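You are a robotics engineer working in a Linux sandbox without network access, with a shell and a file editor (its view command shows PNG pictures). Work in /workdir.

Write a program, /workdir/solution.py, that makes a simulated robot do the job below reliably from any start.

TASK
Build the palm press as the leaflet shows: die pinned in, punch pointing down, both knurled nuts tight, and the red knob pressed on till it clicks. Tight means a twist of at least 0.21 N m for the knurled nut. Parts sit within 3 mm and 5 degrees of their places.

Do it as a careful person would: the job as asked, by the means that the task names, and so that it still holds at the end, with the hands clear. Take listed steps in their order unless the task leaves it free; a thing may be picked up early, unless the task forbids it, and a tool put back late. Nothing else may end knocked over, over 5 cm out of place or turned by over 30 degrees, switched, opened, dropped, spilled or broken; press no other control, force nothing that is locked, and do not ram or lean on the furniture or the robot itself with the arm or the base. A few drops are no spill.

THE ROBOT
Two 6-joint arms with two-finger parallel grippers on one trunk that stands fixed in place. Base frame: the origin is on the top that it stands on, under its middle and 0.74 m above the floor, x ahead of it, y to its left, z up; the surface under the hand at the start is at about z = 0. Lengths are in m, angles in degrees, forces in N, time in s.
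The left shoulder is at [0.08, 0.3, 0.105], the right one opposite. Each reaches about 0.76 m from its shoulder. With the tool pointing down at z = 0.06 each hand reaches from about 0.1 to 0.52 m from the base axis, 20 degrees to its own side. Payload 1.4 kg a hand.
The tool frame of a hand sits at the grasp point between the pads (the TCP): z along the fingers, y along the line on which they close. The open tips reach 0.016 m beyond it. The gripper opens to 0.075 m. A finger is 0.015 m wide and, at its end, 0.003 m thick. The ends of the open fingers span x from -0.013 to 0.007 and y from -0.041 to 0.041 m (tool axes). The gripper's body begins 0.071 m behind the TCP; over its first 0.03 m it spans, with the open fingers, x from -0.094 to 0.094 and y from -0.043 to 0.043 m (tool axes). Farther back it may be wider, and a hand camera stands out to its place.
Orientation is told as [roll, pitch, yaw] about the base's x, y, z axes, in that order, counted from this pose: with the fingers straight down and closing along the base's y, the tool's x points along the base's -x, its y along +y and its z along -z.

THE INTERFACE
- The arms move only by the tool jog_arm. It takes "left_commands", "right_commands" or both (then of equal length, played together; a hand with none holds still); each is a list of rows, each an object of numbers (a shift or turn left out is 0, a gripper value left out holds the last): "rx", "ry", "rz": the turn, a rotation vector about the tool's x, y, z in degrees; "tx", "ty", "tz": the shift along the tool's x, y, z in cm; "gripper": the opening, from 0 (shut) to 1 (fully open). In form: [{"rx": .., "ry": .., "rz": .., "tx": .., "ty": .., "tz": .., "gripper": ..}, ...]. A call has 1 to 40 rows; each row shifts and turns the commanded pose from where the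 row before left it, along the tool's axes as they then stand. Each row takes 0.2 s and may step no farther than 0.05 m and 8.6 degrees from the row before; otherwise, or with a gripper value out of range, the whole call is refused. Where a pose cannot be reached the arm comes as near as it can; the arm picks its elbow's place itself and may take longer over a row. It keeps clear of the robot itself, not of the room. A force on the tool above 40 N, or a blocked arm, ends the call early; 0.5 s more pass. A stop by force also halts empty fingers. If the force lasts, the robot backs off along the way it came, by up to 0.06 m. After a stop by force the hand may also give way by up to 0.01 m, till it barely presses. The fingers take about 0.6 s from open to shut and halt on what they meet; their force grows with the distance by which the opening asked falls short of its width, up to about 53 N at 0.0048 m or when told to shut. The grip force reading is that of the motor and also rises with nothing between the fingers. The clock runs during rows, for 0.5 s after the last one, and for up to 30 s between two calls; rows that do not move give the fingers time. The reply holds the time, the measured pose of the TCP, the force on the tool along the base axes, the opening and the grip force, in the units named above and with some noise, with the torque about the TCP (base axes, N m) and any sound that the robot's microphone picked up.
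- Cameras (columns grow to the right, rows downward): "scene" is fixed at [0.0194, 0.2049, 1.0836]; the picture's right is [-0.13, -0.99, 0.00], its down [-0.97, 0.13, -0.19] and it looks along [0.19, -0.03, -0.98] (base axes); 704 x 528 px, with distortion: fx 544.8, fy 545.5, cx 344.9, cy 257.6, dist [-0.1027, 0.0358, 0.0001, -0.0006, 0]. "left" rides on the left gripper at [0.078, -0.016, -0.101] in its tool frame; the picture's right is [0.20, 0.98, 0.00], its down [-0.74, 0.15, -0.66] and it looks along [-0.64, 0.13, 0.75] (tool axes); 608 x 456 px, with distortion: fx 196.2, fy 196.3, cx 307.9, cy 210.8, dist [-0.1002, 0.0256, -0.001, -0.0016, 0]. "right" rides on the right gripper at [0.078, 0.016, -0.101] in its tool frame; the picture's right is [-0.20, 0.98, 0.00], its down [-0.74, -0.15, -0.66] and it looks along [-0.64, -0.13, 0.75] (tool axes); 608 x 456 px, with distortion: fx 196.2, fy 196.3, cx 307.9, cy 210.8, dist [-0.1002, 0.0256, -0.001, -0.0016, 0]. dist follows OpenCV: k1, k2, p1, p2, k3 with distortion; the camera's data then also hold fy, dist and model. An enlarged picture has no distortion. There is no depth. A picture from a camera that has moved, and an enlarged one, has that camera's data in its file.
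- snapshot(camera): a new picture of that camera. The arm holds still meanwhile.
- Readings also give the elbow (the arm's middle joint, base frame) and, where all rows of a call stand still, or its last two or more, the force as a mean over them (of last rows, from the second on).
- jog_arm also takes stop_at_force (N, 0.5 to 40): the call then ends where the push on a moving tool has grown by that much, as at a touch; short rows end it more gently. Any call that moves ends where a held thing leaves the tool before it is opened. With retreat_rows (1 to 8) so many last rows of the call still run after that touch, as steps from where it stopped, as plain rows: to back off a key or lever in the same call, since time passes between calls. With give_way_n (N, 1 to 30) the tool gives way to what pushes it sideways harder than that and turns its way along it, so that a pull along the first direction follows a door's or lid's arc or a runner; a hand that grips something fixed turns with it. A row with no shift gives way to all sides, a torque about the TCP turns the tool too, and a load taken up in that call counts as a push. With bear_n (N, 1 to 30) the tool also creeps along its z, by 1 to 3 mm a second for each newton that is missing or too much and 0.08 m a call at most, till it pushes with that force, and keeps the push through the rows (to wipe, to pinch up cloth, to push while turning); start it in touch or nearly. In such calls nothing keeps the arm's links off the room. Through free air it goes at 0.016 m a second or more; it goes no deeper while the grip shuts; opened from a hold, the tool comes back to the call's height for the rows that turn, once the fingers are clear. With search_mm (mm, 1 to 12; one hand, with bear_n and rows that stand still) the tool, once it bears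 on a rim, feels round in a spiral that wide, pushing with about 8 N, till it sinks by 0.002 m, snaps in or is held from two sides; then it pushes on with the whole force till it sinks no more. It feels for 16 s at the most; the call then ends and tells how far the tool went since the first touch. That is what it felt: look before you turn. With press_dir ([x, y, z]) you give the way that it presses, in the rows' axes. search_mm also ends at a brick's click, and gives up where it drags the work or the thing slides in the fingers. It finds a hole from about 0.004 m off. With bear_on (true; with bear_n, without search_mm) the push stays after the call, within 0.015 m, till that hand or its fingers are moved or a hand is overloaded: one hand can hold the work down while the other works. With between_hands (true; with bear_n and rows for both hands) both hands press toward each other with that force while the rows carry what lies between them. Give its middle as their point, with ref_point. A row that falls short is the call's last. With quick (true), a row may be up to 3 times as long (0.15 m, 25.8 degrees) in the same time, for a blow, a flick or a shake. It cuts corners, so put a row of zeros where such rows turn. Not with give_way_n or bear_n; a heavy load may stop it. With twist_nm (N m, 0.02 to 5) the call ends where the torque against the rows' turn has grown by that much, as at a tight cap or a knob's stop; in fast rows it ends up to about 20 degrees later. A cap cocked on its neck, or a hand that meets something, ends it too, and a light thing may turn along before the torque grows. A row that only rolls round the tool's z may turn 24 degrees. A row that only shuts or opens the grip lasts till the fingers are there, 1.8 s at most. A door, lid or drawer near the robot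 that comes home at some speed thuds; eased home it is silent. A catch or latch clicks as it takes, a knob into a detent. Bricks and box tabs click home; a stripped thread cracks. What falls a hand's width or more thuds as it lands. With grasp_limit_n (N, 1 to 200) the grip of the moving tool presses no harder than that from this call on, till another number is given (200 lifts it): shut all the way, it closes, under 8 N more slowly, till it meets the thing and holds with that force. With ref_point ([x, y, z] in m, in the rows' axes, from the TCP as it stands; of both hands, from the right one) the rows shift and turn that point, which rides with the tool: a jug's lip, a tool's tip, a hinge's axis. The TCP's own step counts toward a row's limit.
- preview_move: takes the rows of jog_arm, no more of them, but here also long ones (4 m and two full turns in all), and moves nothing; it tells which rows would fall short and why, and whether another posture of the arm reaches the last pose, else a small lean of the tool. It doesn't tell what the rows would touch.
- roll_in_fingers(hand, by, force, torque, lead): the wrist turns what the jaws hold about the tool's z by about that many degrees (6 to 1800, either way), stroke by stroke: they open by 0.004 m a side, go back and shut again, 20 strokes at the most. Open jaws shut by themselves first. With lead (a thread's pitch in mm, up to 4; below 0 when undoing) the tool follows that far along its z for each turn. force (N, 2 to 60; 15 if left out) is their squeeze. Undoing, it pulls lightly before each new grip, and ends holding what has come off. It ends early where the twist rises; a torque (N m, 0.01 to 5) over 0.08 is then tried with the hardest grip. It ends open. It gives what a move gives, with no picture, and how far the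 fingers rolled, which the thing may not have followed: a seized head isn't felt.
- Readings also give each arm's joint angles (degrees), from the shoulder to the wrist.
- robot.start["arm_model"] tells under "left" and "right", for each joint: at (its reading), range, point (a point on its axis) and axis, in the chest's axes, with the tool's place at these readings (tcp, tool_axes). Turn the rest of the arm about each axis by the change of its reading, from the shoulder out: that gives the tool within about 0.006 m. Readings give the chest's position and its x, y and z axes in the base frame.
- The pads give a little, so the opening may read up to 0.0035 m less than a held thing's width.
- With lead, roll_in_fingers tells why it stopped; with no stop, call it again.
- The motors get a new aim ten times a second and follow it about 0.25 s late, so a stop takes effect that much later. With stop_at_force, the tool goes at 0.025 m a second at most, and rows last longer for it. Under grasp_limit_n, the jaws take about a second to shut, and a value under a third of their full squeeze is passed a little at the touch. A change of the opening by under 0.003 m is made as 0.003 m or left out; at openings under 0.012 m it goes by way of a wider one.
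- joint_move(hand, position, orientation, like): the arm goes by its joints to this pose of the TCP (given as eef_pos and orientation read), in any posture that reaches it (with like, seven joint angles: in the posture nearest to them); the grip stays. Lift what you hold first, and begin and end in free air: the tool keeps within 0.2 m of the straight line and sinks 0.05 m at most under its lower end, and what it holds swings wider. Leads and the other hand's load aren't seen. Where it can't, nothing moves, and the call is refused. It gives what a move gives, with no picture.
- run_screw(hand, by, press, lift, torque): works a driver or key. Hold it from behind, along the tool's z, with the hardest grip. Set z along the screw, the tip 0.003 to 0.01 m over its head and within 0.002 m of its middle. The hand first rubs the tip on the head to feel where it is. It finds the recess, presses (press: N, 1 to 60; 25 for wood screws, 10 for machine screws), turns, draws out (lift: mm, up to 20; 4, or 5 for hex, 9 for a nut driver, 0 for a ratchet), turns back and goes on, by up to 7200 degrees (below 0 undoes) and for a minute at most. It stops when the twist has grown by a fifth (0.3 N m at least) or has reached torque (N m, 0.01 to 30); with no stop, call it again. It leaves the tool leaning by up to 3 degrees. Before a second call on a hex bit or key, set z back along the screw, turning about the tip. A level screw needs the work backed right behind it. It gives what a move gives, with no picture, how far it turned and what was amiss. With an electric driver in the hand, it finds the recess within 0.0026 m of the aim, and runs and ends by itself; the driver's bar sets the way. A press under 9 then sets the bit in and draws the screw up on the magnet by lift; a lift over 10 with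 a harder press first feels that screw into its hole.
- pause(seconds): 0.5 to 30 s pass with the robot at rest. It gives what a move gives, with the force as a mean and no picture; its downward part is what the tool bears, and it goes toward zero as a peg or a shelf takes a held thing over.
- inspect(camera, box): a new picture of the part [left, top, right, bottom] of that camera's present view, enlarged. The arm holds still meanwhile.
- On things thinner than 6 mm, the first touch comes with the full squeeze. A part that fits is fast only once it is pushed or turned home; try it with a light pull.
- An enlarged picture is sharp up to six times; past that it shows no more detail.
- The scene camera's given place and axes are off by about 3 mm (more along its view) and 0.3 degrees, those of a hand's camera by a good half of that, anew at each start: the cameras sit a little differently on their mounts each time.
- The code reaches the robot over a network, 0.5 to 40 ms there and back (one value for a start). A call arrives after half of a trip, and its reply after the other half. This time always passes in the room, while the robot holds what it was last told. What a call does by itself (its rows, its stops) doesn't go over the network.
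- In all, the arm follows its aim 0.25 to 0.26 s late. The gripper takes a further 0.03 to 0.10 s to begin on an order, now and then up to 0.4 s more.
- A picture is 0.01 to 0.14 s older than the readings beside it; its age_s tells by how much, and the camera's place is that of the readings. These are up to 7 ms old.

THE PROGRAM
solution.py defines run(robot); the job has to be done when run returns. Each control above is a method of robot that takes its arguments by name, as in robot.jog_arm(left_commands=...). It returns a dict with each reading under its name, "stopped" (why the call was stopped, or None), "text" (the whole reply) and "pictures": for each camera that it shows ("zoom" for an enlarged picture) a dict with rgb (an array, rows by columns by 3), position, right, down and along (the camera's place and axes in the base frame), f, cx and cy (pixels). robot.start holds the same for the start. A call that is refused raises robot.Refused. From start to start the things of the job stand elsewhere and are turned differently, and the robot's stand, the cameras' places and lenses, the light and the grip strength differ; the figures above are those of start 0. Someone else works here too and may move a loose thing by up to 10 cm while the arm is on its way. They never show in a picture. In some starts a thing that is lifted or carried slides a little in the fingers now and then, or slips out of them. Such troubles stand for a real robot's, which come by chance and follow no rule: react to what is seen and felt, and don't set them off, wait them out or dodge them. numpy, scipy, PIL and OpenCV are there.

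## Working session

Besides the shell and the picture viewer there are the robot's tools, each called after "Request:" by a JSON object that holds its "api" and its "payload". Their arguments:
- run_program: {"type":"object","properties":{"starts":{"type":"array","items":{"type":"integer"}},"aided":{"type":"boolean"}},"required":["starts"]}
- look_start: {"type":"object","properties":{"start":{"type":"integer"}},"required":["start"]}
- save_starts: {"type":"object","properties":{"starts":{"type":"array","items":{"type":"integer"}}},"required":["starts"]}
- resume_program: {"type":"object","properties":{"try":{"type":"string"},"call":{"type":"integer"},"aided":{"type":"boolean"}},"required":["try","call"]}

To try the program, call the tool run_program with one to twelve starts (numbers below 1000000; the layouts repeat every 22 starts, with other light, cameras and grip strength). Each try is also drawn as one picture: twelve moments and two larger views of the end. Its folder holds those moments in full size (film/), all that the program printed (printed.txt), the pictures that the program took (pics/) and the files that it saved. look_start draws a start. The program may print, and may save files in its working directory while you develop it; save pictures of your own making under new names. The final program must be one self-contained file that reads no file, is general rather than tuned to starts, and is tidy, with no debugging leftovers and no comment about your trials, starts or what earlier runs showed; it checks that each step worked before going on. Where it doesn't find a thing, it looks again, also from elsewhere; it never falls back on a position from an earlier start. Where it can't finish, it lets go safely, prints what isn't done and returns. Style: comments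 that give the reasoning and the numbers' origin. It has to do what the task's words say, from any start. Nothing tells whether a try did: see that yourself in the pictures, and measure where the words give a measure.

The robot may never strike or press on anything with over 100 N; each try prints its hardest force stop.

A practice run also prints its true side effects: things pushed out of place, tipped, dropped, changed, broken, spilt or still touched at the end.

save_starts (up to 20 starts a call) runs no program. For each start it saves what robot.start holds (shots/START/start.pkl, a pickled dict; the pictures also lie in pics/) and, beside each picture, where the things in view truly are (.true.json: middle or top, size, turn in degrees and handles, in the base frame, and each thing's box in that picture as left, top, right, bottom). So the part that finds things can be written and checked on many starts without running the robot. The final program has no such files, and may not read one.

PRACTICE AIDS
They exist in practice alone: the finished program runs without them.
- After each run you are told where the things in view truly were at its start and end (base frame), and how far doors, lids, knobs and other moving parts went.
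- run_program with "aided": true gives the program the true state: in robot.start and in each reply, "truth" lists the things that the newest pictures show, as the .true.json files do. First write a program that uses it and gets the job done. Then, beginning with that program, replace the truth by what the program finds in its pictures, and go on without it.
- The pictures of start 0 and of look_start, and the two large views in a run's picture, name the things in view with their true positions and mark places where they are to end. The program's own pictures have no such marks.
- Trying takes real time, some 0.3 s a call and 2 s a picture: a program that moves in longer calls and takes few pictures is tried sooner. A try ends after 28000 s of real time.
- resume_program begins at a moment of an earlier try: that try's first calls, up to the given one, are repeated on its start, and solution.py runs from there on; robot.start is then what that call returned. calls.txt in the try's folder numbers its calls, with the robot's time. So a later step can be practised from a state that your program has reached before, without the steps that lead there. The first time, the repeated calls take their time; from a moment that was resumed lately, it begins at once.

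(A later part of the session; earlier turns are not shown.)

```bash
cd /workdir/dev; cat src/10_geometry.py src/20_shapes.py src/25_things.py
```

```text
import functools
import itertools
import re

import cv2
import numpy as np
from scipy.ndimage import percentile_filter
from scipy.optimize import least_squares
from scipy.spatial import ConvexHull
from scipy.spatial.transform import Rotation

MM = 0.001
DEG = np.pi / 180
UP = np.array([0.0, 0.0, 1.0])


class Trouble(Exception):
    """A step did not work out; the text says what was seen or felt."""


# ---------------------------------------------------------------- rigid poses

def pose(rot=np.eye(3), at=(0, 0, 0)):
    T = np.eye(4)
    T[:3, :3], T[:3, 3] = rot, at
    return T


def shift(x=0.0, y=0.0, z=0.0):
    return pose(at=(x, y, z))


def spin(angle):
    return pose(rz(angle))


def inv(T):
    return pose(T[:3, :3].T, -T[:3, :3].T @ T[:3, 3])


def apply(T, points):
    return np.asarray(points) @ T[:3, :3].T + T[:3, 3]


def turn(vector):
    return cv2.Rodrigues(np.array(vector, float))[0]


def turn_of(rot):
    return Rotation.from_matrix(rot).as_rotvec()


def rx(angle):
    return turn((angle, 0, 0))


def ry(angle):
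    return turn((0, angle, 0))


def rz(angle):
    return turn((0, 0, angle))


def tipping(direction):
    """The least turn that takes the z axis to this direction."""
    return Rotation.align_vectors([direction], [UP])[0].as_matrix()


def nudged(T, step):
    """T shifted by step[:3] and turned about its own origin by step[3:], both in world axes."""
    return pose(turn(step[3:]) @ T[:3, :3], T[:3, 3] + step[:3])


def between(A, B):
    """The step that nudges A into B."""
    return np.r_[B[:3, 3] - A[:3, 3], turn_of(B[:3, :3] @ A[:3, :3].T)]


def raised(T, height):
    return shift(z=height) @ T


def norm(vector):
    return float(np.linalg.norm(vector))


def wrap(angle):
    return (angle + np.pi) % (2 * np.pi) - np.pi


def yaw_of(T):
    return np.arctan2(T[1, 0] - T[0, 1], T[0, 0] + T[1, 1])


def lean_of(T):
    return np.arccos(np.clip(T[2, 2], -1, 1))


FINGERS_DOWN = np.diag([-1.0, 1.0, -1.0])


def hand(at, heading, tilt):
    """A tool pose: its camera faces `heading`, and the fingers lean that way by `tilt`."""
    return pose(rz(heading) @ ry(-tilt) @ FINGERS_DOWN, at)


def heading_of(T):
    return np.arctan2(-T[0, 1], T[1, 1])


def tilt_of(T):
    return np.arctan2(-T[2, 0], -T[2, 2])


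# ---------------------------------------------------------------- solids
# Every thing is a few boxes and cylinders in a frame of its own, given in mm. The same solids
# serve to draw its edges, to tell what it hides and to keep the hand clear of it.

SKIN = 0.2 * MM     # an edge lying on a solid's surface does not count as hidden by that solid


class Box:
    def __init__(self, x, y, z, paint=None, edges=True):
        self.low, self.high = np.array([x, y, z], float).T * MM
        self.paint, self.edges = paint, edges
        self.corners = np.array(list(itertools.product(*zip(self.low, self.high))))

    def outline(self, eye, step):
        """Points and directions along the edges that border a face turned to the eye."""
        points, along = [np.zeros((0, 3))], [np.zeros((0, 3))]
        for a, b, c in ((0, 1, 2), (1, 2, 0), (2, 0, 1)):
            n = max(2, int((self.high[a] - self.low[a]) / step))
            run = self.low[a] + (np.arange(n) + 0.5) / n * (self.high[a] - self.low[a])
            faces = [((self.low[k], eye[k] < self.low[k]), (self.high[k], eye[k] > self.high[k]))
                     for k in (b, c)]
            for (at_b, sees_b), (at_c, sees_c) in itertools.product(*faces):
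                if sees_b or sees_c:
                    p = np.empty((n, 3))
                    p[:, a], p[:, b], p[:, c] = run, at_b, at_c
                    points.append(p)
                    along.append(np.tile(np.eye(3)[a], (n, 1)))
        return np.vstack(points), np.vstack(along)

    def hides(self, eye, points):
        ray = points - eye
        ray[np.abs(ray) < 1e-9] = 1e-9
        a, b = (self.low + SKIN - eye) / ray, (self.high - SKIN - eye) / ray
        enter, leave = np.minimum(a, b).max(1), np.maximum(a, b).min(1)
        return (enter < leave) & (enter < 1) & (leave > 0)

    def distance(self, points):
        out = np.maximum(self.low - points, points - self.high)
        return np.linalg.norm(np.maximum(out, 0), axis=-1) + np.minimum(out.max(-1), 0)


class Cylinder:
    """Upright, from z[0] to z[1], with bevels of 45 degrees added on at its foot and its top."""

    def __init__(self, diameter, z, paint=None, at=(0, 0), edges=True, bevels=(0, 0)):
        self.centre, self.radius, self.z = np.array(at) * MM, diameter * MM / 2, np.array(z) * MM
        self.paint, self.edges, self.bevels = paint, edges, np.array(bevels) * MM
        self.corners = np.vstack([self.rim(height, 16)[0] for height in self.z + self.bevels * [-1, 1]])

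    def rim(self, height, n):
        angle = (np.arange(n) + 0.5) * 2 * np.pi / n
        out = np.c_[np.cos(angle), np.sin(angle), np.zeros(n)]
        return np.r_[self.centre, height] + self.radius * out, np.cross(UP, out), out

    def outline(self, eye, step):
        """The seen parts of both rims and the two lines where the side turns away."""
        points, along = [], []
        for height, bevel, sense in zip(self.z, self.bevels, (-1, 1)):
            p, t, out = self.rim(height, max(12, int(2 * np.pi * self.radius / step)))
            side, face = ((eye - p) * out).sum(1), (eye[2] - height) * sense
            rims = [(p, (side > 0) | (face + side * (bevel > 0) > 0))]
            if bevel:
                rims.append((p + bevel * (sense * UP - out), (face + side > 0) | (face > bevel)))
            points += [rim[seen] for rim, seen in rims]
            along += [t[seen] for _, seen in rims]
        off = eye[:2] - self.centre
        if norm(off) > 1.05 * self.radius:
            n = max(2, int((self.z[1] - self.z[0]) / step))
            run = self.z[0] + (np.arange(n) + 0.5) / n * (self.z[1] - self.z[0])
            for side in (1, -1):
                angle = np.arctan2(off[1], off[0]) + side * np.arccos(self.radius / norm(off))
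                foot = self.centre + self.radius * np.array([np.cos(angle), np.sin(angle)])
                points.append(np.c_[np.tile(foot, (n, 1)), run])
                along.append(np.tile(UP, (n, 1)))
        return np.vstack(points), np.vstack(along)

    def hides(self, eye, points):
        ray, off = points - eye, eye[:2] - self.centre
        ray[np.abs(ray) < 1e-9] = 1e-9
        a, b = (ray[:, :2] ** 2).sum(1), ray[:, :2] @ off
        square = b * b - a * (off @ off - (self.radius - SKIN) ** 2)
        root = np.sqrt(np.maximum(square, 0))
        foot, top = (self.z[0] + SKIN - eye[2]) / ray[:, 2], (self.z[1] - SKIN - eye[2]) / ray[:, 2]
        enter = np.maximum((-b - root) / a, np.minimum(foot, top))
        leave = np.minimum((-b + root) / a, np.maximum(foot, top))
        return (square > 0) & (enter < leave) & (enter < 1) & (leave > 0)

    def distance(self, points):
        side = np.linalg.norm(points[..., :2] - self.centre, axis=-1) - self.radius
        ends = np.maximum(self.z[0] - points[..., 2], points[..., 2] - self.z[1])
        return (np.hypot(np.maximum(side, 0), np.maximum(ends, 0))
                + np.minimum(np.maximum(side, ends), 0))


class Circle(Cylinder):
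    """The rim of a hole or an inlay, on a face that looks up (facing 1) or down (-1)."""

    def __init__(self, diameter, z, at=(0, 0), facing=1, paint=None):
        super().__init__(diameter, (z, z), paint, at)
        self.facing = facing

    def outline(self, eye, step):
        p, t, _ = self.rim(self.z[0], max(12, int(2 * np.pi * self.radius / step)))
        n = len(p) if (eye[2] - self.z[0]) * self.facing > 0 else 0
        return p[:n], t[:n]

    def hides(self, eye, points):
        return np.zeros(len(points), bool)

    def distance(self, points):
        return np.ones(points.shape[:-1])


class Wedge:
    """A convex piece of the robot; it hides things, but its edges are not used."""

    def __init__(self, corners):
        self.corners, self.paint, self.edges = np.array(corners, float) * MM, None, False
        planes = np.unique(ConvexHull(self.corners).equations.round(9), axis=0)
        self.normals, self.offsets = planes[:, :3], planes[:, 3]

    def hides(self, eye, points):
        rate = (points - eye) @ self.normals.T
        rate[np.abs(rate) < 1e-9] = 1e-9
        cut = -(self.normals @ eye + self.offsets) / rate
        enter, leave = np.where(rate < 0, cut, 0).max(1), np.where(rate > 0, cut, 1).min(1)
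        return enter < leave

    def distance(self, points):
        return (points @ self.normals.T + self.offsets).max(-1)


def surface_points(solids, step=6 * MM):
    """Points spread over the solids' surfaces, for tests of clearance."""
    found = []
    for solid in solids:
        if isinstance(solid, Circle):
            continue
        points = [solid.corners]
        for triangle in solid.corners[ConvexHull(solid.corners).simplices]:
            n = int(max(norm(triangle[k] - triangle[k - 1]) for k in range(3)) / step * 2) + 1
            shares = [(i, j, n - i - j) for i in range(n + 1) for j in range(n + 1 - i)]
            points.append(np.array(shares) / n @ triangle)
        points = np.vstack(points)
        first = np.unique(np.round(points / step), axis=0, return_index=True)[1]
        found.append(points[np.union1d(first, np.arange(len(solid.corners)))])
    return np.vstack(found)


# ---------------------------------------------------------------- the things of the job
# Sizes were measured in enlarged pictures. A part's frame lies in the middle of its underside,
# as it sits in the finished press; the press's x points away from the robot.

class Kind:
    """A sort of thing.

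    grips: (pinch point, closing axis, width, how far below that point the fingertips may go);
    rests: the other ways in which it can lie, as turns from upright (the slanted ones follow from
    the two edges that then touch the table); alike: the turns that leave it looking and working
    the same; weight: in N, from its size and metal, where it is enough to bend the arm.
    """

    def __init__(self, name, solids, count=1, grips=(), rests=(), alike=(), round_=False, weight=0.0):
        self.name, self.solids, self.count, self.round, self.weight = name, solids, count, round_, weight
        self.grips = [(np.array(point) * MM, np.eye(3)[axis], width * MM, below * MM)
                      for point, axis, width, below in grips]
        self.paint = next((solid.paint for solid in solids if solid.paint), None)
        self.corners = np.vstack([solid.corners for solid in solids])
        self.middle = (self.corners.min(0) + self.corners.max(0)) / 2
        self.painted = np.vstack([solid.corners for solid in solids if solid.paint == self.paint])
        self.radius = np.linalg.norm(self.corners - self.middle, axis=1).max()
        self.rests = [self.resting(rot) for rot in (np.eye(3), *rests)]
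        self.alike = [pose(rot, self.middle - rot @ self.middle) for rot in (np.eye(3), *alike)]
        self.skin = surface_points(solids, 6 * MM if grips else self.radius / 4)

    def resting(self, rot):
        """The pose on the table with this turn, its middle over the origin."""
        return pose(rot, [*-(rot @ self.middle)[:2], -(self.corners @ rot[2]).min()])


HALF_TURN, OVER, TOPPLED = rz(np.pi), ry(np.pi), ry(np.pi / 2)
POST_X, POST_Y, PIN_X, PLATE_TOP, POST_TOP, STUD_TOP = 12, 58, -26, 24, 127, 148
POSTS = [(POST_X, POST_Y), (POST_X, -POST_Y)]


def ring(name, diameter, height, rounding, paint):
    return Kind(name, [Cylinder(diameter, (rounding, height - rounding), paint), Circle(12.9, height),
                       Circle(12.9, 0, facing=-1)], count=2, round_=True,
                grips=[((0, 0, height / 2 + 1), 1, diameter, min(height / 2 - 2, 14)),
                       ((0, 0, height / 2), 2, height, 9)], rests=[TOPPLED], alike=[OVER])


BASE = Kind("press base", [
    Box((-54.9, 54.9), (-84.9, 84.9), (2.6, PLATE_TOP), "green"), Circle(8.6, PLATE_TOP, (PIN_X, 0)),
    Box((30.6, 36.7), (-28.7, 28.7), (PLATE_TOP, 29.3)),
    *(Box((-5.6, 30.6), side, (PLATE_TOP, 29.3)) for side in ((22.8, 28.7), (-28.7, -22.8))),
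    *(solid for at in POSTS for solid in (
        Cylinder(11.9, (PLATE_TOP, POST_TOP), at=at), Cylinder(7.85, (POST_TOP, 147.3), at=at),
        Circle(5.9, STUD_TOP, at)))])
BASE.rests = [np.eye(4)]
DIE = Kind("die", [
    Box((-18, 18), (-22, 22), (0, 19.7), "warm"), Box((-50, -18), (-12, 12), (0, 5.6), "warm"),
    Circle(9.2, 5.6, (-38, 0)), Circle(9.2, 0, (-38, 0), -1),
    Box((-4.2, 4.2), (-12.7, 12.7), (19.69, 19.7))],
    grips=[((-2, 0, 14.5), 1, 44, 7), ((-2, 0, 9), 1, 44, 7), ((-2, 0, 9.85), 2, 19.7, 7)],
    rests=[OVER, TOPPLED, rx(np.pi / 2), rx(-np.pi / 2)], weight=2.5)
PIN = Kind("die pin", [Cylinder(16, (17, 33.75), "red", bevels=(0, 1.25)),
                       Cylinder(8, (1.3, 17), bevels=(1.3, 0))], round_=True,
           grips=[((0, 0, 27), 1, 16, 7.5)], rests=[OVER, TOPPLED, ry(77 * DEG)])
COLLAR = ring("collar", 21.8, 20, 0.25, "warm")
SPRING = ring("spring", 20.5, 40, 1.1, "warm")
SPACER = ring("spacer", 22, 28, 0.4, "pale")
RAM = Kind("ram plate", [
    Box((-16, 16), (-75, 75), (16, 30), "pale"), Box((-4, 4), (-12.5, 12.5), (0, 16)),
    Cylinder(19, (30, 38), "pale"), Circle(11.8, 38),
    *(Circle(13.2, z, (0, y), facing) for y in (POST_Y, -POST_Y) for z, facing in ((30, 1), (16, -1)))],
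    grips=[((0, 0, 23), 0, 32, 10), ((0, 0, 19), 2, 38, 10), ((0, 0, 6), 1, 25, 7), ((0, 0, 31.2), 1, 19, 0)],
    alike=[HALF_TURN], rests=[TOPPLED, rx(14.4 * DEG), OVER, ry(53 * DEG), ry(129 * DEG)], weight=1.7)
BY_SOCKET = 3       # the one grip of the ram plate that turns it upright from its side
CROSSHEAD = Kind("crosshead", [
    Box((-14.9, 14.9), (-74.9, 74.9), (0, 12), "green"),
    *(Circle(bore, z, (0, y), facing) for y, bore in ((POST_Y, 9.1), (0, 11), (-POST_Y, 9.1))
      for z, facing in ((12, 1), (0, -1)))],
    grips=[((0, 0, 8), 0, 30, 5.5)], rests=[TOPPLED], alike=[HALF_TURN, OVER, OVER @ HALF_TURN], weight=3.5)
NUT = Kind("knurled nut", [
    Cylinder(29.6, (6.7, 17), "pale", bevels=(0, 1)), Circle(15.7, 18, paint="warm"), Circle(8.6, 17.4),
    Cylinder(15.7, (0, 6.7), "warm"), Circle(8.6, 0.6, facing=-1)], count=2, round_=True,
    grips=[((0, 0, 12), 1, 29, 8.5)], rests=[OVER, TOPPLED, ry(44 * DEG)])
ROD = Kind("push rod", [Cylinder(9.85, (1, 73), bevels=(1, 0)), Cylinder(7.85, (73, 84), "warm", bevels=(0, 1))],
           round_=True, grips=[((0, 0, 60), 1, 10, 12)], rests=[TOPPLED])
KNOB = Kind("knob", [Cylinder(42, (15, 24), "red"), Cylinder(22, (0.2, 15), "red"),
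                     Cylinder(30, (24, 27.5), "red", edges=False), Cylinder(14, (24, 30), "red", edges=False)],
            round_=True, grips=[((0, 0, 19.5), 1, 42, 10)], rests=[OVER, TOPPLED, ry(56 * DEG)])
BLOCK = Kind("pin block", [Box((-50, 50), (-25, 25), (0, 22), "warm")], alike=[HALF_TURN])
REST = Kind("wooden rest", [Box((-30, 30), (-24, 24), (0, 6), "warm"),
                            *(Box(x, (-24, 24), (0, 24), "warm") for x in ((-42, -30), (30, 42)))],
            alike=[HALF_TURN])
# The leaflet stands like a desk calendar; it is known by its green "from above" panel.
LEAFLET = Kind("leaflet", [Box((0, 3), (-210, 210), (0, 297)), Box((-0.5, 0), (-174, -67), (13, 82), "green")])
LEAFLET.rests = [LEAFLET.resting(ry(27 * DEG))]
SPOOL = Kind("spool", [Cylinder(92, (86, 90), "warm"), Cylinder(92, (0, 86), edges=False)], round_=True)
ROLL = Kind("roll", [Cylinder(124, (0, 25), "warm")], round_=True)
PARTS = [DIE, PIN, COLLAR, SPRING, RAM, SPACER, CROSSHEAD, NUT, ROD, KNOB]
LOOSE = [*PARTS, BLOCK, REST, SPOOL, ROLL]


class Thing:
    """One thing and where it is taken to be; `built` once it sits in the press."""

    def __init__(self, kind, T, score=2.0):
        self.kind, self.T, self.score, self.built = kind, T, score, False
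        self.agreement = 0.0    # how well its edges fitted when it was last seen in the fingers

    @property
    def middle(self):
        return apply(self.T, self.kind.middle)

    @property
    def corners(self):
        return apply(self.T, self.kind.corners)

    @property
    def skin(self):
        return apply(self.T, self.kind.skin)

    def overlaps(self, other):
        """Whether they take the same room; the rod has a fifth of its length in its block."""
        return (norm(self.middle - other.middle) < self.kind.radius + other.kind.radius
                and max(np.mean(a.distance(b.skin) < 2 * MM) for a, b in ((self, other), (other, self))) > 0.3)

    def distance(self, points):
        local = apply(inv(self.T), points)
        return np.min([solid.distance(local) for solid in self.kind.solids
                       if not isinstance(solid, Circle)], axis=0)
```

```bash
cd /workdir/dev; cat src/40_arm.py src/45_hand.py
```

```text
# ---------------------------------------------------------------- the arms
# Link lengths and joint ranges are those of robot.start["arm_model"], taken to the posture with
# the upper arm upright and the fingers down. Its third joint is fixed and is left out here.

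ARM_BASE = {"left": np.array([0.06, 0.3, 0.105]), "right": np.array([0.06, -0.3, 0.105])}
MIRROR = {"left": 1.0, "right": -1.0}
SHOULDER_OUT, UPPER_ARM, FOREARM, WRIST_DROP = 0.02, 0.264, np.array([0.245, 0.0, 0.06]), 0.074
WRIST_TO_TCP = np.array([0.044, 0.0, 0.1663])
JOINT_LOW = np.array([-148, -88, 2, -88, 2, -118]) * DEG
JOINT_HIGH = np.array([173, 118, 175, 88, 178, 118]) * DEG
STIFFNESS = np.array([80, 80, 80, 5, 5, 5])     # N m per radian, measured by pressing on the table
FULL_GAP = 0.075


def rotations(axis, angles):
    """One rotation matrix about x, y or z (axis 0, 1, 2) for each angle."""
    b, c = (axis + 1) % 3, (axis + 2) % 3
    R = np.zeros((len(angles), 3, 3))
    R[:, axis, axis] = 1
    R[:, b, b] = R[:, c, c] = np.cos(angles)
    R[:, c, b] = np.sin(angles)
    R[:, b, c] = -R[:, c, b]
    return R


def forward(side, q):
    """Tool poses, and the shoulder, elbow and two wrist points, for rows of joint angles."""
    q, s = np.atleast_2d(q), MIRROR[side]
    swing = rotations(2, -s * q[:, 0])
    pitch = np.cumsum(q[:, 1:4] - [0, np.pi / 2, np.pi / 2], axis=1)
    upper, fore, wrist = (swing @ rotations(1, pitch[:, k]) for k in range(3))
    links = [swing[:, :, 0] * SHOULDER_OUT, upper[:, :, 2] * UPPER_ARM, fore @ FOREARM,
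             -wrist[:, :, 2] * WRIST_DROP]
    joints = ARM_BASE[side] + np.cumsum(np.stack(links, axis=1), axis=1)
    T = np.tile(np.eye(4), (len(q), 1, 1))
    T[:, :3, :3] = (wrist @ rotations(0, s * (q[:, 4] - np.pi / 2))
                    @ rotations(2, s * q[:, 5]) @ FINGERS_DOWN)
    T[:, :3, 3] = joints[:, 3] + T[:, :3, :3] @ WRIST_TO_TCP
    return T, joints


def inverse(side, T):
    """Joint angles (elbow up) for tool poses; NaN where the arm is too short."""
    T, s = np.reshape(T, (-1, 4, 4)), MIRROR[side]
    wrist = T[:, :3, 3] - T[:, :3, :3] @ WRIST_TO_TCP - ARM_BASE[side]
    swing = np.arctan2(wrist[:, 1], wrist[:, 0])
    M = rotations(2, -swing) @ T[:, :3, :3] @ FINGERS_DOWN
    pitch = np.arctan2(M[:, 0, 2], M[:, 2, 2])
    sway, roll = -np.arcsin(np.clip(M[:, 1, 2], -1, 1)), np.arctan2(M[:, 1, 0], M[:, 1, 1])
    out = np.hypot(wrist[:, 0], wrist[:, 1]) - SHOULDER_OUT + WRIST_DROP * np.sin(pitch)
    up = wrist[:, 2] + WRIST_DROP * np.cos(pitch)
    span = np.hypot(out, up)
    cosine = (UPPER_ARM ** 2 + span ** 2 - FOREARM @ FOREARM) / (2 * UPPER_ARM * span)
    upper = np.arctan2(out, up) - np.arccos(np.where(np.abs(cosine) <= 1, cosine, np.nan))
    fore = (np.arctan2(FOREARM[2], FOREARM[0])
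            - np.arctan2(up - UPPER_ARM * np.cos(upper), out - UPPER_ARM * np.sin(upper)))
    return np.c_[-s * swing, upper, fore - upper + np.pi / 2, pitch - fore + np.pi / 2,
                 s * sway + np.pi / 2, s * roll]


def joint_room(q):
    """How far the joint nearest to its end is from it; below zero out of reach."""
    return np.nan_to_num(np.minimum(q - JOINT_LOW, JOINT_HIGH - q).min(-1), nan=-1.0)


def read_pose(reply, side):
    rot = Rotation.from_euler("xyz", reply[side + "_orientation"], degrees=True).as_matrix()
    return pose(rot @ FINGERS_DOWN, reply[side + "_eef_pos"])


class ArmError:
    """Where the hand truly is for given readings, learnt anew from pictures of the press.

    Terms: a zero error for each joint, sag of the four joints that carry weight, a shift and a
    lean of the arm's foot, and the seat of the camera on the hand.
    """

    # What to expect before any picture: the wrist carries most of the "2 to 6 degrees", and the
    # camera's seat is off by "a good half" of 3 mm and 0.3 degrees.
    SPREAD = np.r_[np.array([2.0, 1.0, 1.0, 3.0, 3.0, 3.0]) * DEG,
                   np.array([0.75, 1.2, 4.5, 4.5]) * DEG,
                   np.array([30.0, 30.0, 6.0]) * MM, np.array([0.5, 1.0]) * DEG,
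                   np.full(3, 1.5 * MM), np.full(3, 0.2 * DEG)]

    def __init__(self, side, mount):
        self.side, self.mount = side, mount
        self.forget()

    def forget(self):
        self.terms, self.sightings = np.zeros(len(self.SPREAD)), []

    def recentre(self):
        """Shift the world so that the arm's foot stands where it is said to; returns that shift."""
        move = shift(*-self.terms[10:12])
        self.sightings = [(q, move @ camera, weight) for q, camera, weight in self.sightings]
        self.terms[10:12] = 0
        return move

    def tool(self, q, terms=None):
        x = self.terms if terms is None else terms
        q = np.atleast_2d(q)
        T, joints = forward(self.side, q)
        # Sag follows the lever of the hand's weight, which acts about 0.07 m beyond the wrist.
        lever = (joints[:, 3] + 0.07 * T[:, :3, 2])[:, None] - joints
        swing = -MIRROR[self.side] * q[:, :1]
        ahead = lever[..., 0] * np.cos(swing) + lever[..., 1] * np.sin(swing)
        aside = lever[:, 3:, 1] * np.cos(swing) - lever[:, 3:, 0] * np.sin(swing)
        bent = q + x[:6]
        bent[:, 1:5] += x[6:10] * np.c_[ahead[:, :3], -MIRROR[self.side] * aside]
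        foot = ARM_BASE[self.side]
        stand = pose(turn((x[13], x[14], 0)), foot + x[10:13]) @ pose(at=-foot)
        return stand @ forward(self.side, bent)[0]

    def seat(self, terms=None):
        """The camera's pose in the tool's frame."""
        return nudged(self.mount, (self.terms if terms is None else terms)[15:])

    def joints(self, T):
        """The readings at which the tool truly has the poses T; NaN where it cannot have them."""
        T = np.reshape(T, (-1, 4, 4))
        aim, q = T, inverse(self.side, T)
        for _ in range(4):
            reached = self.tool(np.nan_to_num(q))
            aim = np.where(np.isnan(q).any(1)[:, None, None], aim, aim @ np.linalg.inv(reached) @ T)
            q = inverse(self.side, aim)
        q[np.abs(reached - T).max((1, 2)) > 2 * MM] = np.nan
        return q

    def learn(self, q, camera, covariance):
        """Add one sighting (the camera's true pose at readings q) and fit all terms again."""
        slack = np.diag(np.r_[np.full(3, 0.3 * MM), np.full(3, 0.08 * DEG)] ** 2)
        weight = np.linalg.cholesky(np.linalg.inv(covariance + slack)).T
        self.sightings.append((q, camera, weight))
        Q, C, W = (np.array(column) for column in zip(*self.sightings[-40:]))

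        def misfit(scaled):
            x = scaled * self.SPREAD
            P = self.tool(Q, x) @ self.seat(x)
            off = np.c_[P[:, :3, 3] - C[:, :3, 3],
                        turn_of(P[:, :3, :3] @ C[:, :3, :3].transpose(0, 2, 1))]
            off = np.einsum("nij,nj->ni", W, off)
            # A sighting that is many deviations out is a misfit and counts less.
            damp = (1 + (off ** 2).sum(1, keepdims=True) / 30) ** -0.25
            return np.r_[(off * damp).ravel(), scaled]

        self.terms = least_squares(misfit, self.terms / self.SPREAD, max_nfev=8).x * self.SPREAD



# ---------------------------------------------------------------- the hand's shape (tool frame)
# From the robot's description, with the wedge of the fingers measured in pictures of the hand.

TIP_DEPTH = 16 * MM


def finger(sign):
    """One finger, in two convex pieces, with its pad in the plane y = 0."""
    def piece(*profile):
        return Wedge([(x, sign * y, z) for x, z in profile
                      for y in (0, np.interp(z, (-48, 0, 16), (26, 8, 3)))])
    return [piece((7, 16), (-7, 16), (-46, -30), (-62, -48), (-62, -64), (7, -64), (7, -48)),
            piece((-46, -30), (-96, -52), (-96, -64), (-46, -64), (-46, -48))]


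FINGERS = {sign: finger(sign) for sign in (1, -1)}
FINGER_SKIN = {sign: surface_points(pieces) for sign, pieces in FINGERS.items()}
HAND_BODY = [Box((-96, 8), (-43, 43), (-88, -64)), Box((-96, -70), (-15, 15), (-110, -88)),
             Cylinder(58, (-140, -88), at=(-44, 0))]


def camera_mount(side):
    y = -16 * MIRROR[side]
    return [Box((63, 96), (y - 14, y + 14), (-122, -88)),
            Wedge([(x, middle + dy, z + dz) for x, middle, z in ((-15, 0, -120), (78, y, -110))
                   for dy in (-5, 5) for dz in (-5, 5)])]


BODY_SKIN = {side: surface_points(HAND_BODY + camera_mount(side), 7 * MM) for side in MIRROR}
LINK_RADIUS = 0.045


def hand_skin(side, gap):
    return np.vstack([FINGER_SKIN[sign] + [0, sign * gap / 2, 0] for sign in FINGERS]
                     + [BODY_SKIN[side]])


def link_points(joints):
    """Centres of the balls that stand for the upper arm, the forearm and the wrist."""
    share = np.linspace(0, 1, 7)[:, None]
    return np.concatenate([joints[:, k, None] + share * (joints[:, k + 1] - joints[:, k])[:, None]
                           for k in range(3)], axis=1)


# ---------------------------------------------------------------- cameras and arms

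class Camera:
    def __init__(self, robot, name):
        self.robot, self.name = robot, name
        self.lens = Picture(robot.start["pictures"][name])
        self.grey = table_colour(self.lens)

    def place(self, picture):
        """Give the picture the best known pose of the camera."""
        picture.grey, picture.hiders = self.grey, []
        return picture

    def view(self):
        """The camera's whole field as it is now, without taking a picture."""
        return self.place(self.lens)

    def snapshot(self):
        return self.place(Picture(self.robot.snapshot(camera=self.name)["pictures"][self.name]))

    def enlarge(self, low, high):
        """The part of the field between two pixels, but enlarged no more than the sharp six times."""
        size = self.lens.size
        half = np.minimum(np.maximum((high - low) / 2, size / 12), size / 2)
        middle = np.clip((low + high) / 2, half, size - half)
        box = [int(v) for v in np.r_[middle - half, middle + half]]
        return self.place(Picture(self.robot.inspect(camera=self.name, box=box)["pictures"]["zoom"]))

    def look(self, points, border=8):
        """An enlarged picture of these points and `border` pixels round them."""
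        pixels = np.clip(self.view().project(points), 0, self.lens.size)
        return self.enlarge(pixels.min(0) - border, pixels.max(0) + border)


class Arm(Camera):
    """One arm with its hand and camera. Poses here are true poses, not readings."""

    def __init__(self, robot, side):
        super().__init__(robot, side)
        self.side, self.sounds, self.shunned = side, [], []
        self.held, self.grip, self.width = None, None, 0.0    # a part, its pose in the tool's frame
        self.take_readings(robot.start)
        self.command = read_pose(robot.start, side)
        self.error = ArmError(side, inv(self.command) @ self.lens.read)
        self.fix = np.eye(4)    # what the last picture showed beyond self.error, good near here
        # Friction: a joint moves only once its command leads it by bias +- slack. These are
        # first guesses; both are learnt from each free move.
        self.bias, self.slack = np.zeros(6), np.array([0.3, 0.55, 0.45, 0.6, 0.45, 0.4]) * DEG

    def take_readings(self, reply):
        self.reply = reply
        self.sounds += re.findall(r"\w+", " ".join(re.findall(r"heard:(.*)", reply.get("text", ""))))
        self.q = inverse(self.side, read_pose(reply, self.side))[0]
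        self.opening = reply[self.side + "_finger_gap"]

    @property
    def pose(self):
        return self.fix @ self.error.tool(self.q)[0]

    @property
    def load(self):
        """Points of the held part, in the tool's frame."""
        return None if self.held is None else apply(self.grip, self.held.kind.skin)

    @property
    def holding(self):
        """The pads give, so the opening reads up to 3.5 mm less than the part's width."""
        return -5 * MM < self.opening - self.width < 2 * MM

    def lifting(self, q, force):
        """How far the commands have to lead the joints q to lift the held part with this force."""
        heights = (forward(self.side, q + 1e-4 * np.eye(7, 6))[0] @ self.grip)[:, 2, 3]
        return force * (heights[:6] - heights[6]) / 1e-4 / STIFFNESS

    def bearing(self, q):
        """The lead that the held part's weight takes."""
        return self.lifting(q, self.held.kind.weight) if self.held else np.zeros(6)

    @property
    def lead(self):
        return inverse(self.side, self.command)[0] - self.q - self.bearing(self.q)

    @property
    def push(self):
        """How far below the hand it is commanded, less its sag; the arm gives about 0.85 N a mm."""
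        unloaded = forward(self.side, self.q + self.bias + self.bearing(self.q))[0][0]
        return unloaded[2, 3] - self.command[2, 3]

    def height_over(self, T):
        """How far the held part is above the pose T."""
        return (self.pose @ self.grip)[2, 3] - T[2, 3]

    def joints(self, T):
        return self.error.joints(inv(self.fix) @ T)

    def view(self, tool=None):
        """The camera's whole field, with the tool as it stands or at this pose."""
        return self.place(self.lens, tool)

    def place(self, picture, tool=None):
        tool = self.pose if tool is None else tool
        picture.T, picture.grey = tool @ self.error.seat(), self.grey
        picture.hiders = [(HAND_BODY, tool)] + [
            (pieces, tool @ shift(y=sign * (self.opening / 2 - MM))) for sign, pieces in FINGERS.items()]
        return picture

    def send(self, aims, gaps=None, **options):
        """Command these joint angles, one row each. Returns why the robot stopped, if it did."""
        rows, now = [], self.command
        for k, T in enumerate(forward(self.side, aims)[0]):
            step = inv(now) @ T
            pieces = int(max(norm(step[:3, 3]) / 0.048, norm(turn_of(step[:3, :3])) / (8.4 * DEG))) + 1
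            for piece in range(pieces):
                goal = nudged(now, between(now, T) / (pieces - piece))
                step, now = inv(now) @ goal, goal
                numbers = np.r_[step[:3, 3] * 100, turn_of(step[:3, :3]) / DEG]
                row = dict(zip(("tx", "ty", "tz", "rx", "ry", "rz"), map(float, numbers)))
                if gaps is not None:
                    row["gripper"] = float(np.clip(gaps[k] / FULL_GAP, 0, 1))
                rows.append((row, goal))
        for first in range(0, len(rows), 40):
            batch = rows[first:first + 40]
            self.take_readings(self.robot.jog_arm(
                **{self.side + "_commands": [row for row, _ in batch]}, **options))
            self.command = batch[-1][1]
            why = self.reply["stopped"] or ("out of reach" if "out of reach" in self.reply["text"] else None)
            if why:
                self.command = read_pose(self.reply, self.side)
                return why
        return None

    def with_lead(self, path, free=True):
        """Commands that take the joints along `path` in spite of their friction."""
        q, lead, aims = self.q, self.lead, []
        for goal in path:
            way = np.where(np.abs(goal - q) > 0.04 * DEG, goal - q, 0)
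            sense, beyond = np.sign(way), (lead - self.bias) * np.sign(way)
            # A joint that already pushes the right way keeps its lead, so that errors add up
            # till it moves. One that turns back takes up most of its slack, but not all.
            pushing = (beyond > 0.6 * self.slack) & ((np.abs(way) < 1.5 * DEG) | (not free))
            taken_up = np.where(np.abs(way) < 0.5 * DEG, 0.6, 0.85) * self.slack
            lead = np.where((sense == 0) | pushing, lead, self.bias + sense * taken_up)
            q = q + way
            aims.append(q + lead + self.bearing(q))
        return np.array(aims)

    def follow(self, path, gaps=None, free=True):
        """Move through rows of joint angles; `free` says that the hand touches nothing."""
        path = np.atleast_2d(path)
        if joint_room(path).min() < 0:
            raise Trouble(f"the {self.side} arm cannot reach there")
        before = np.vstack([self.q, path])[max(0, len(path) - 3)]
        # The arm needs two still rows more than a call gives it to come fully to rest.
        rows = [*range(len(path)), -1, -1]
        why = self.send(self.with_lead(path, free)[rows], None if gaps is None else gaps[rows])
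        if why:
            raise Trouble(f"the {self.side} arm stopped: {why}")
        if free:
            moved = np.abs(self.q - before) > 0.25 * DEG
            sense = np.sign(self.q - before)
            surprise = np.where(moved, self.lead - self.bias - sense * self.slack, 0)
            surprise = np.clip(surprise, -DEG, DEG)
            self.bias += 0.4 * surprise
            self.slack = np.clip(self.slack + 0.1 * sense * surprise, 0.1 * DEG, 1.5 * DEG)

    def line(self, T, step=12 * MM, gap=None, free=True):
        """Move the tool straight to T."""
        start = self.pose
        way = between(start, T)
        n = int(max(norm(way[:3]) / step, norm(way[3:]) / (5 * DEG))) + 1
        path = self.joints([nudged(start, way * (k + 1) / n) for k in range(n)])
        self.follow(path, None if gap is None else np.full(n, gap), free)

    def settle(self, T, within, points=((0, 0, 0),)):
        """Nudge the joints till these points of the tool lie within so much of their places.

        Friction leaves each nudge about 0.6 mm off at random, but the arm stays where it stops.
        An arm that is still 4 mm off after two nudges is up against something.
        """
        for nudge in range(8):
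            off = np.linalg.norm((apply(self.pose, points) - apply(T, points)) * [1, 1, 0.6], axis=1).max()
            if off < within:
                return
            if off > 4 * MM and nudge >= 2 and np.abs(self.lead - self.bias).max() > 2 * DEG:
                raise Trouble(f"the {self.side} hand is held {off / MM:.0f} mm off its aim")
            self.follow(self.joints(T))

    def set_gap(self, gap, speed=10 * MM):
        """Move the fingers by at most `speed` a row, with the arm still."""
        n = int(abs(gap - self.opening) / speed) + 1
        gaps = np.r_[np.linspace(self.opening, gap, n + 1)[1:], gap]
        self.send(np.tile(inverse(self.side, self.command), (n + 1, 1)), gaps)

    def go_slack(self):
        """Command the pose that the hand has: it stops pushing, and the command is known again."""
        self.command = read_pose(self.reply, self.side)
        self.take_readings(self.robot.joint_move(
            hand=self.side, position=self.reply[self.side + "_eef_pos"],
            orientation=self.reply[self.side + "_orientation"],
            like=self.reply[self.side + "_joint angles"]))

    def feel_for_hole(self):
        """With the held part on a rim: the robot's spiral search, pressing straight down."""
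        self.go_slack()
        self.take_readings(self.robot.jog_arm(
            **{self.side + "_commands": [{}] * 3}, bear_n=8, search_mm=4,
            press_dir=[float(v) for v in -self.pose[2, :3]]))
        self.go_slack()
```

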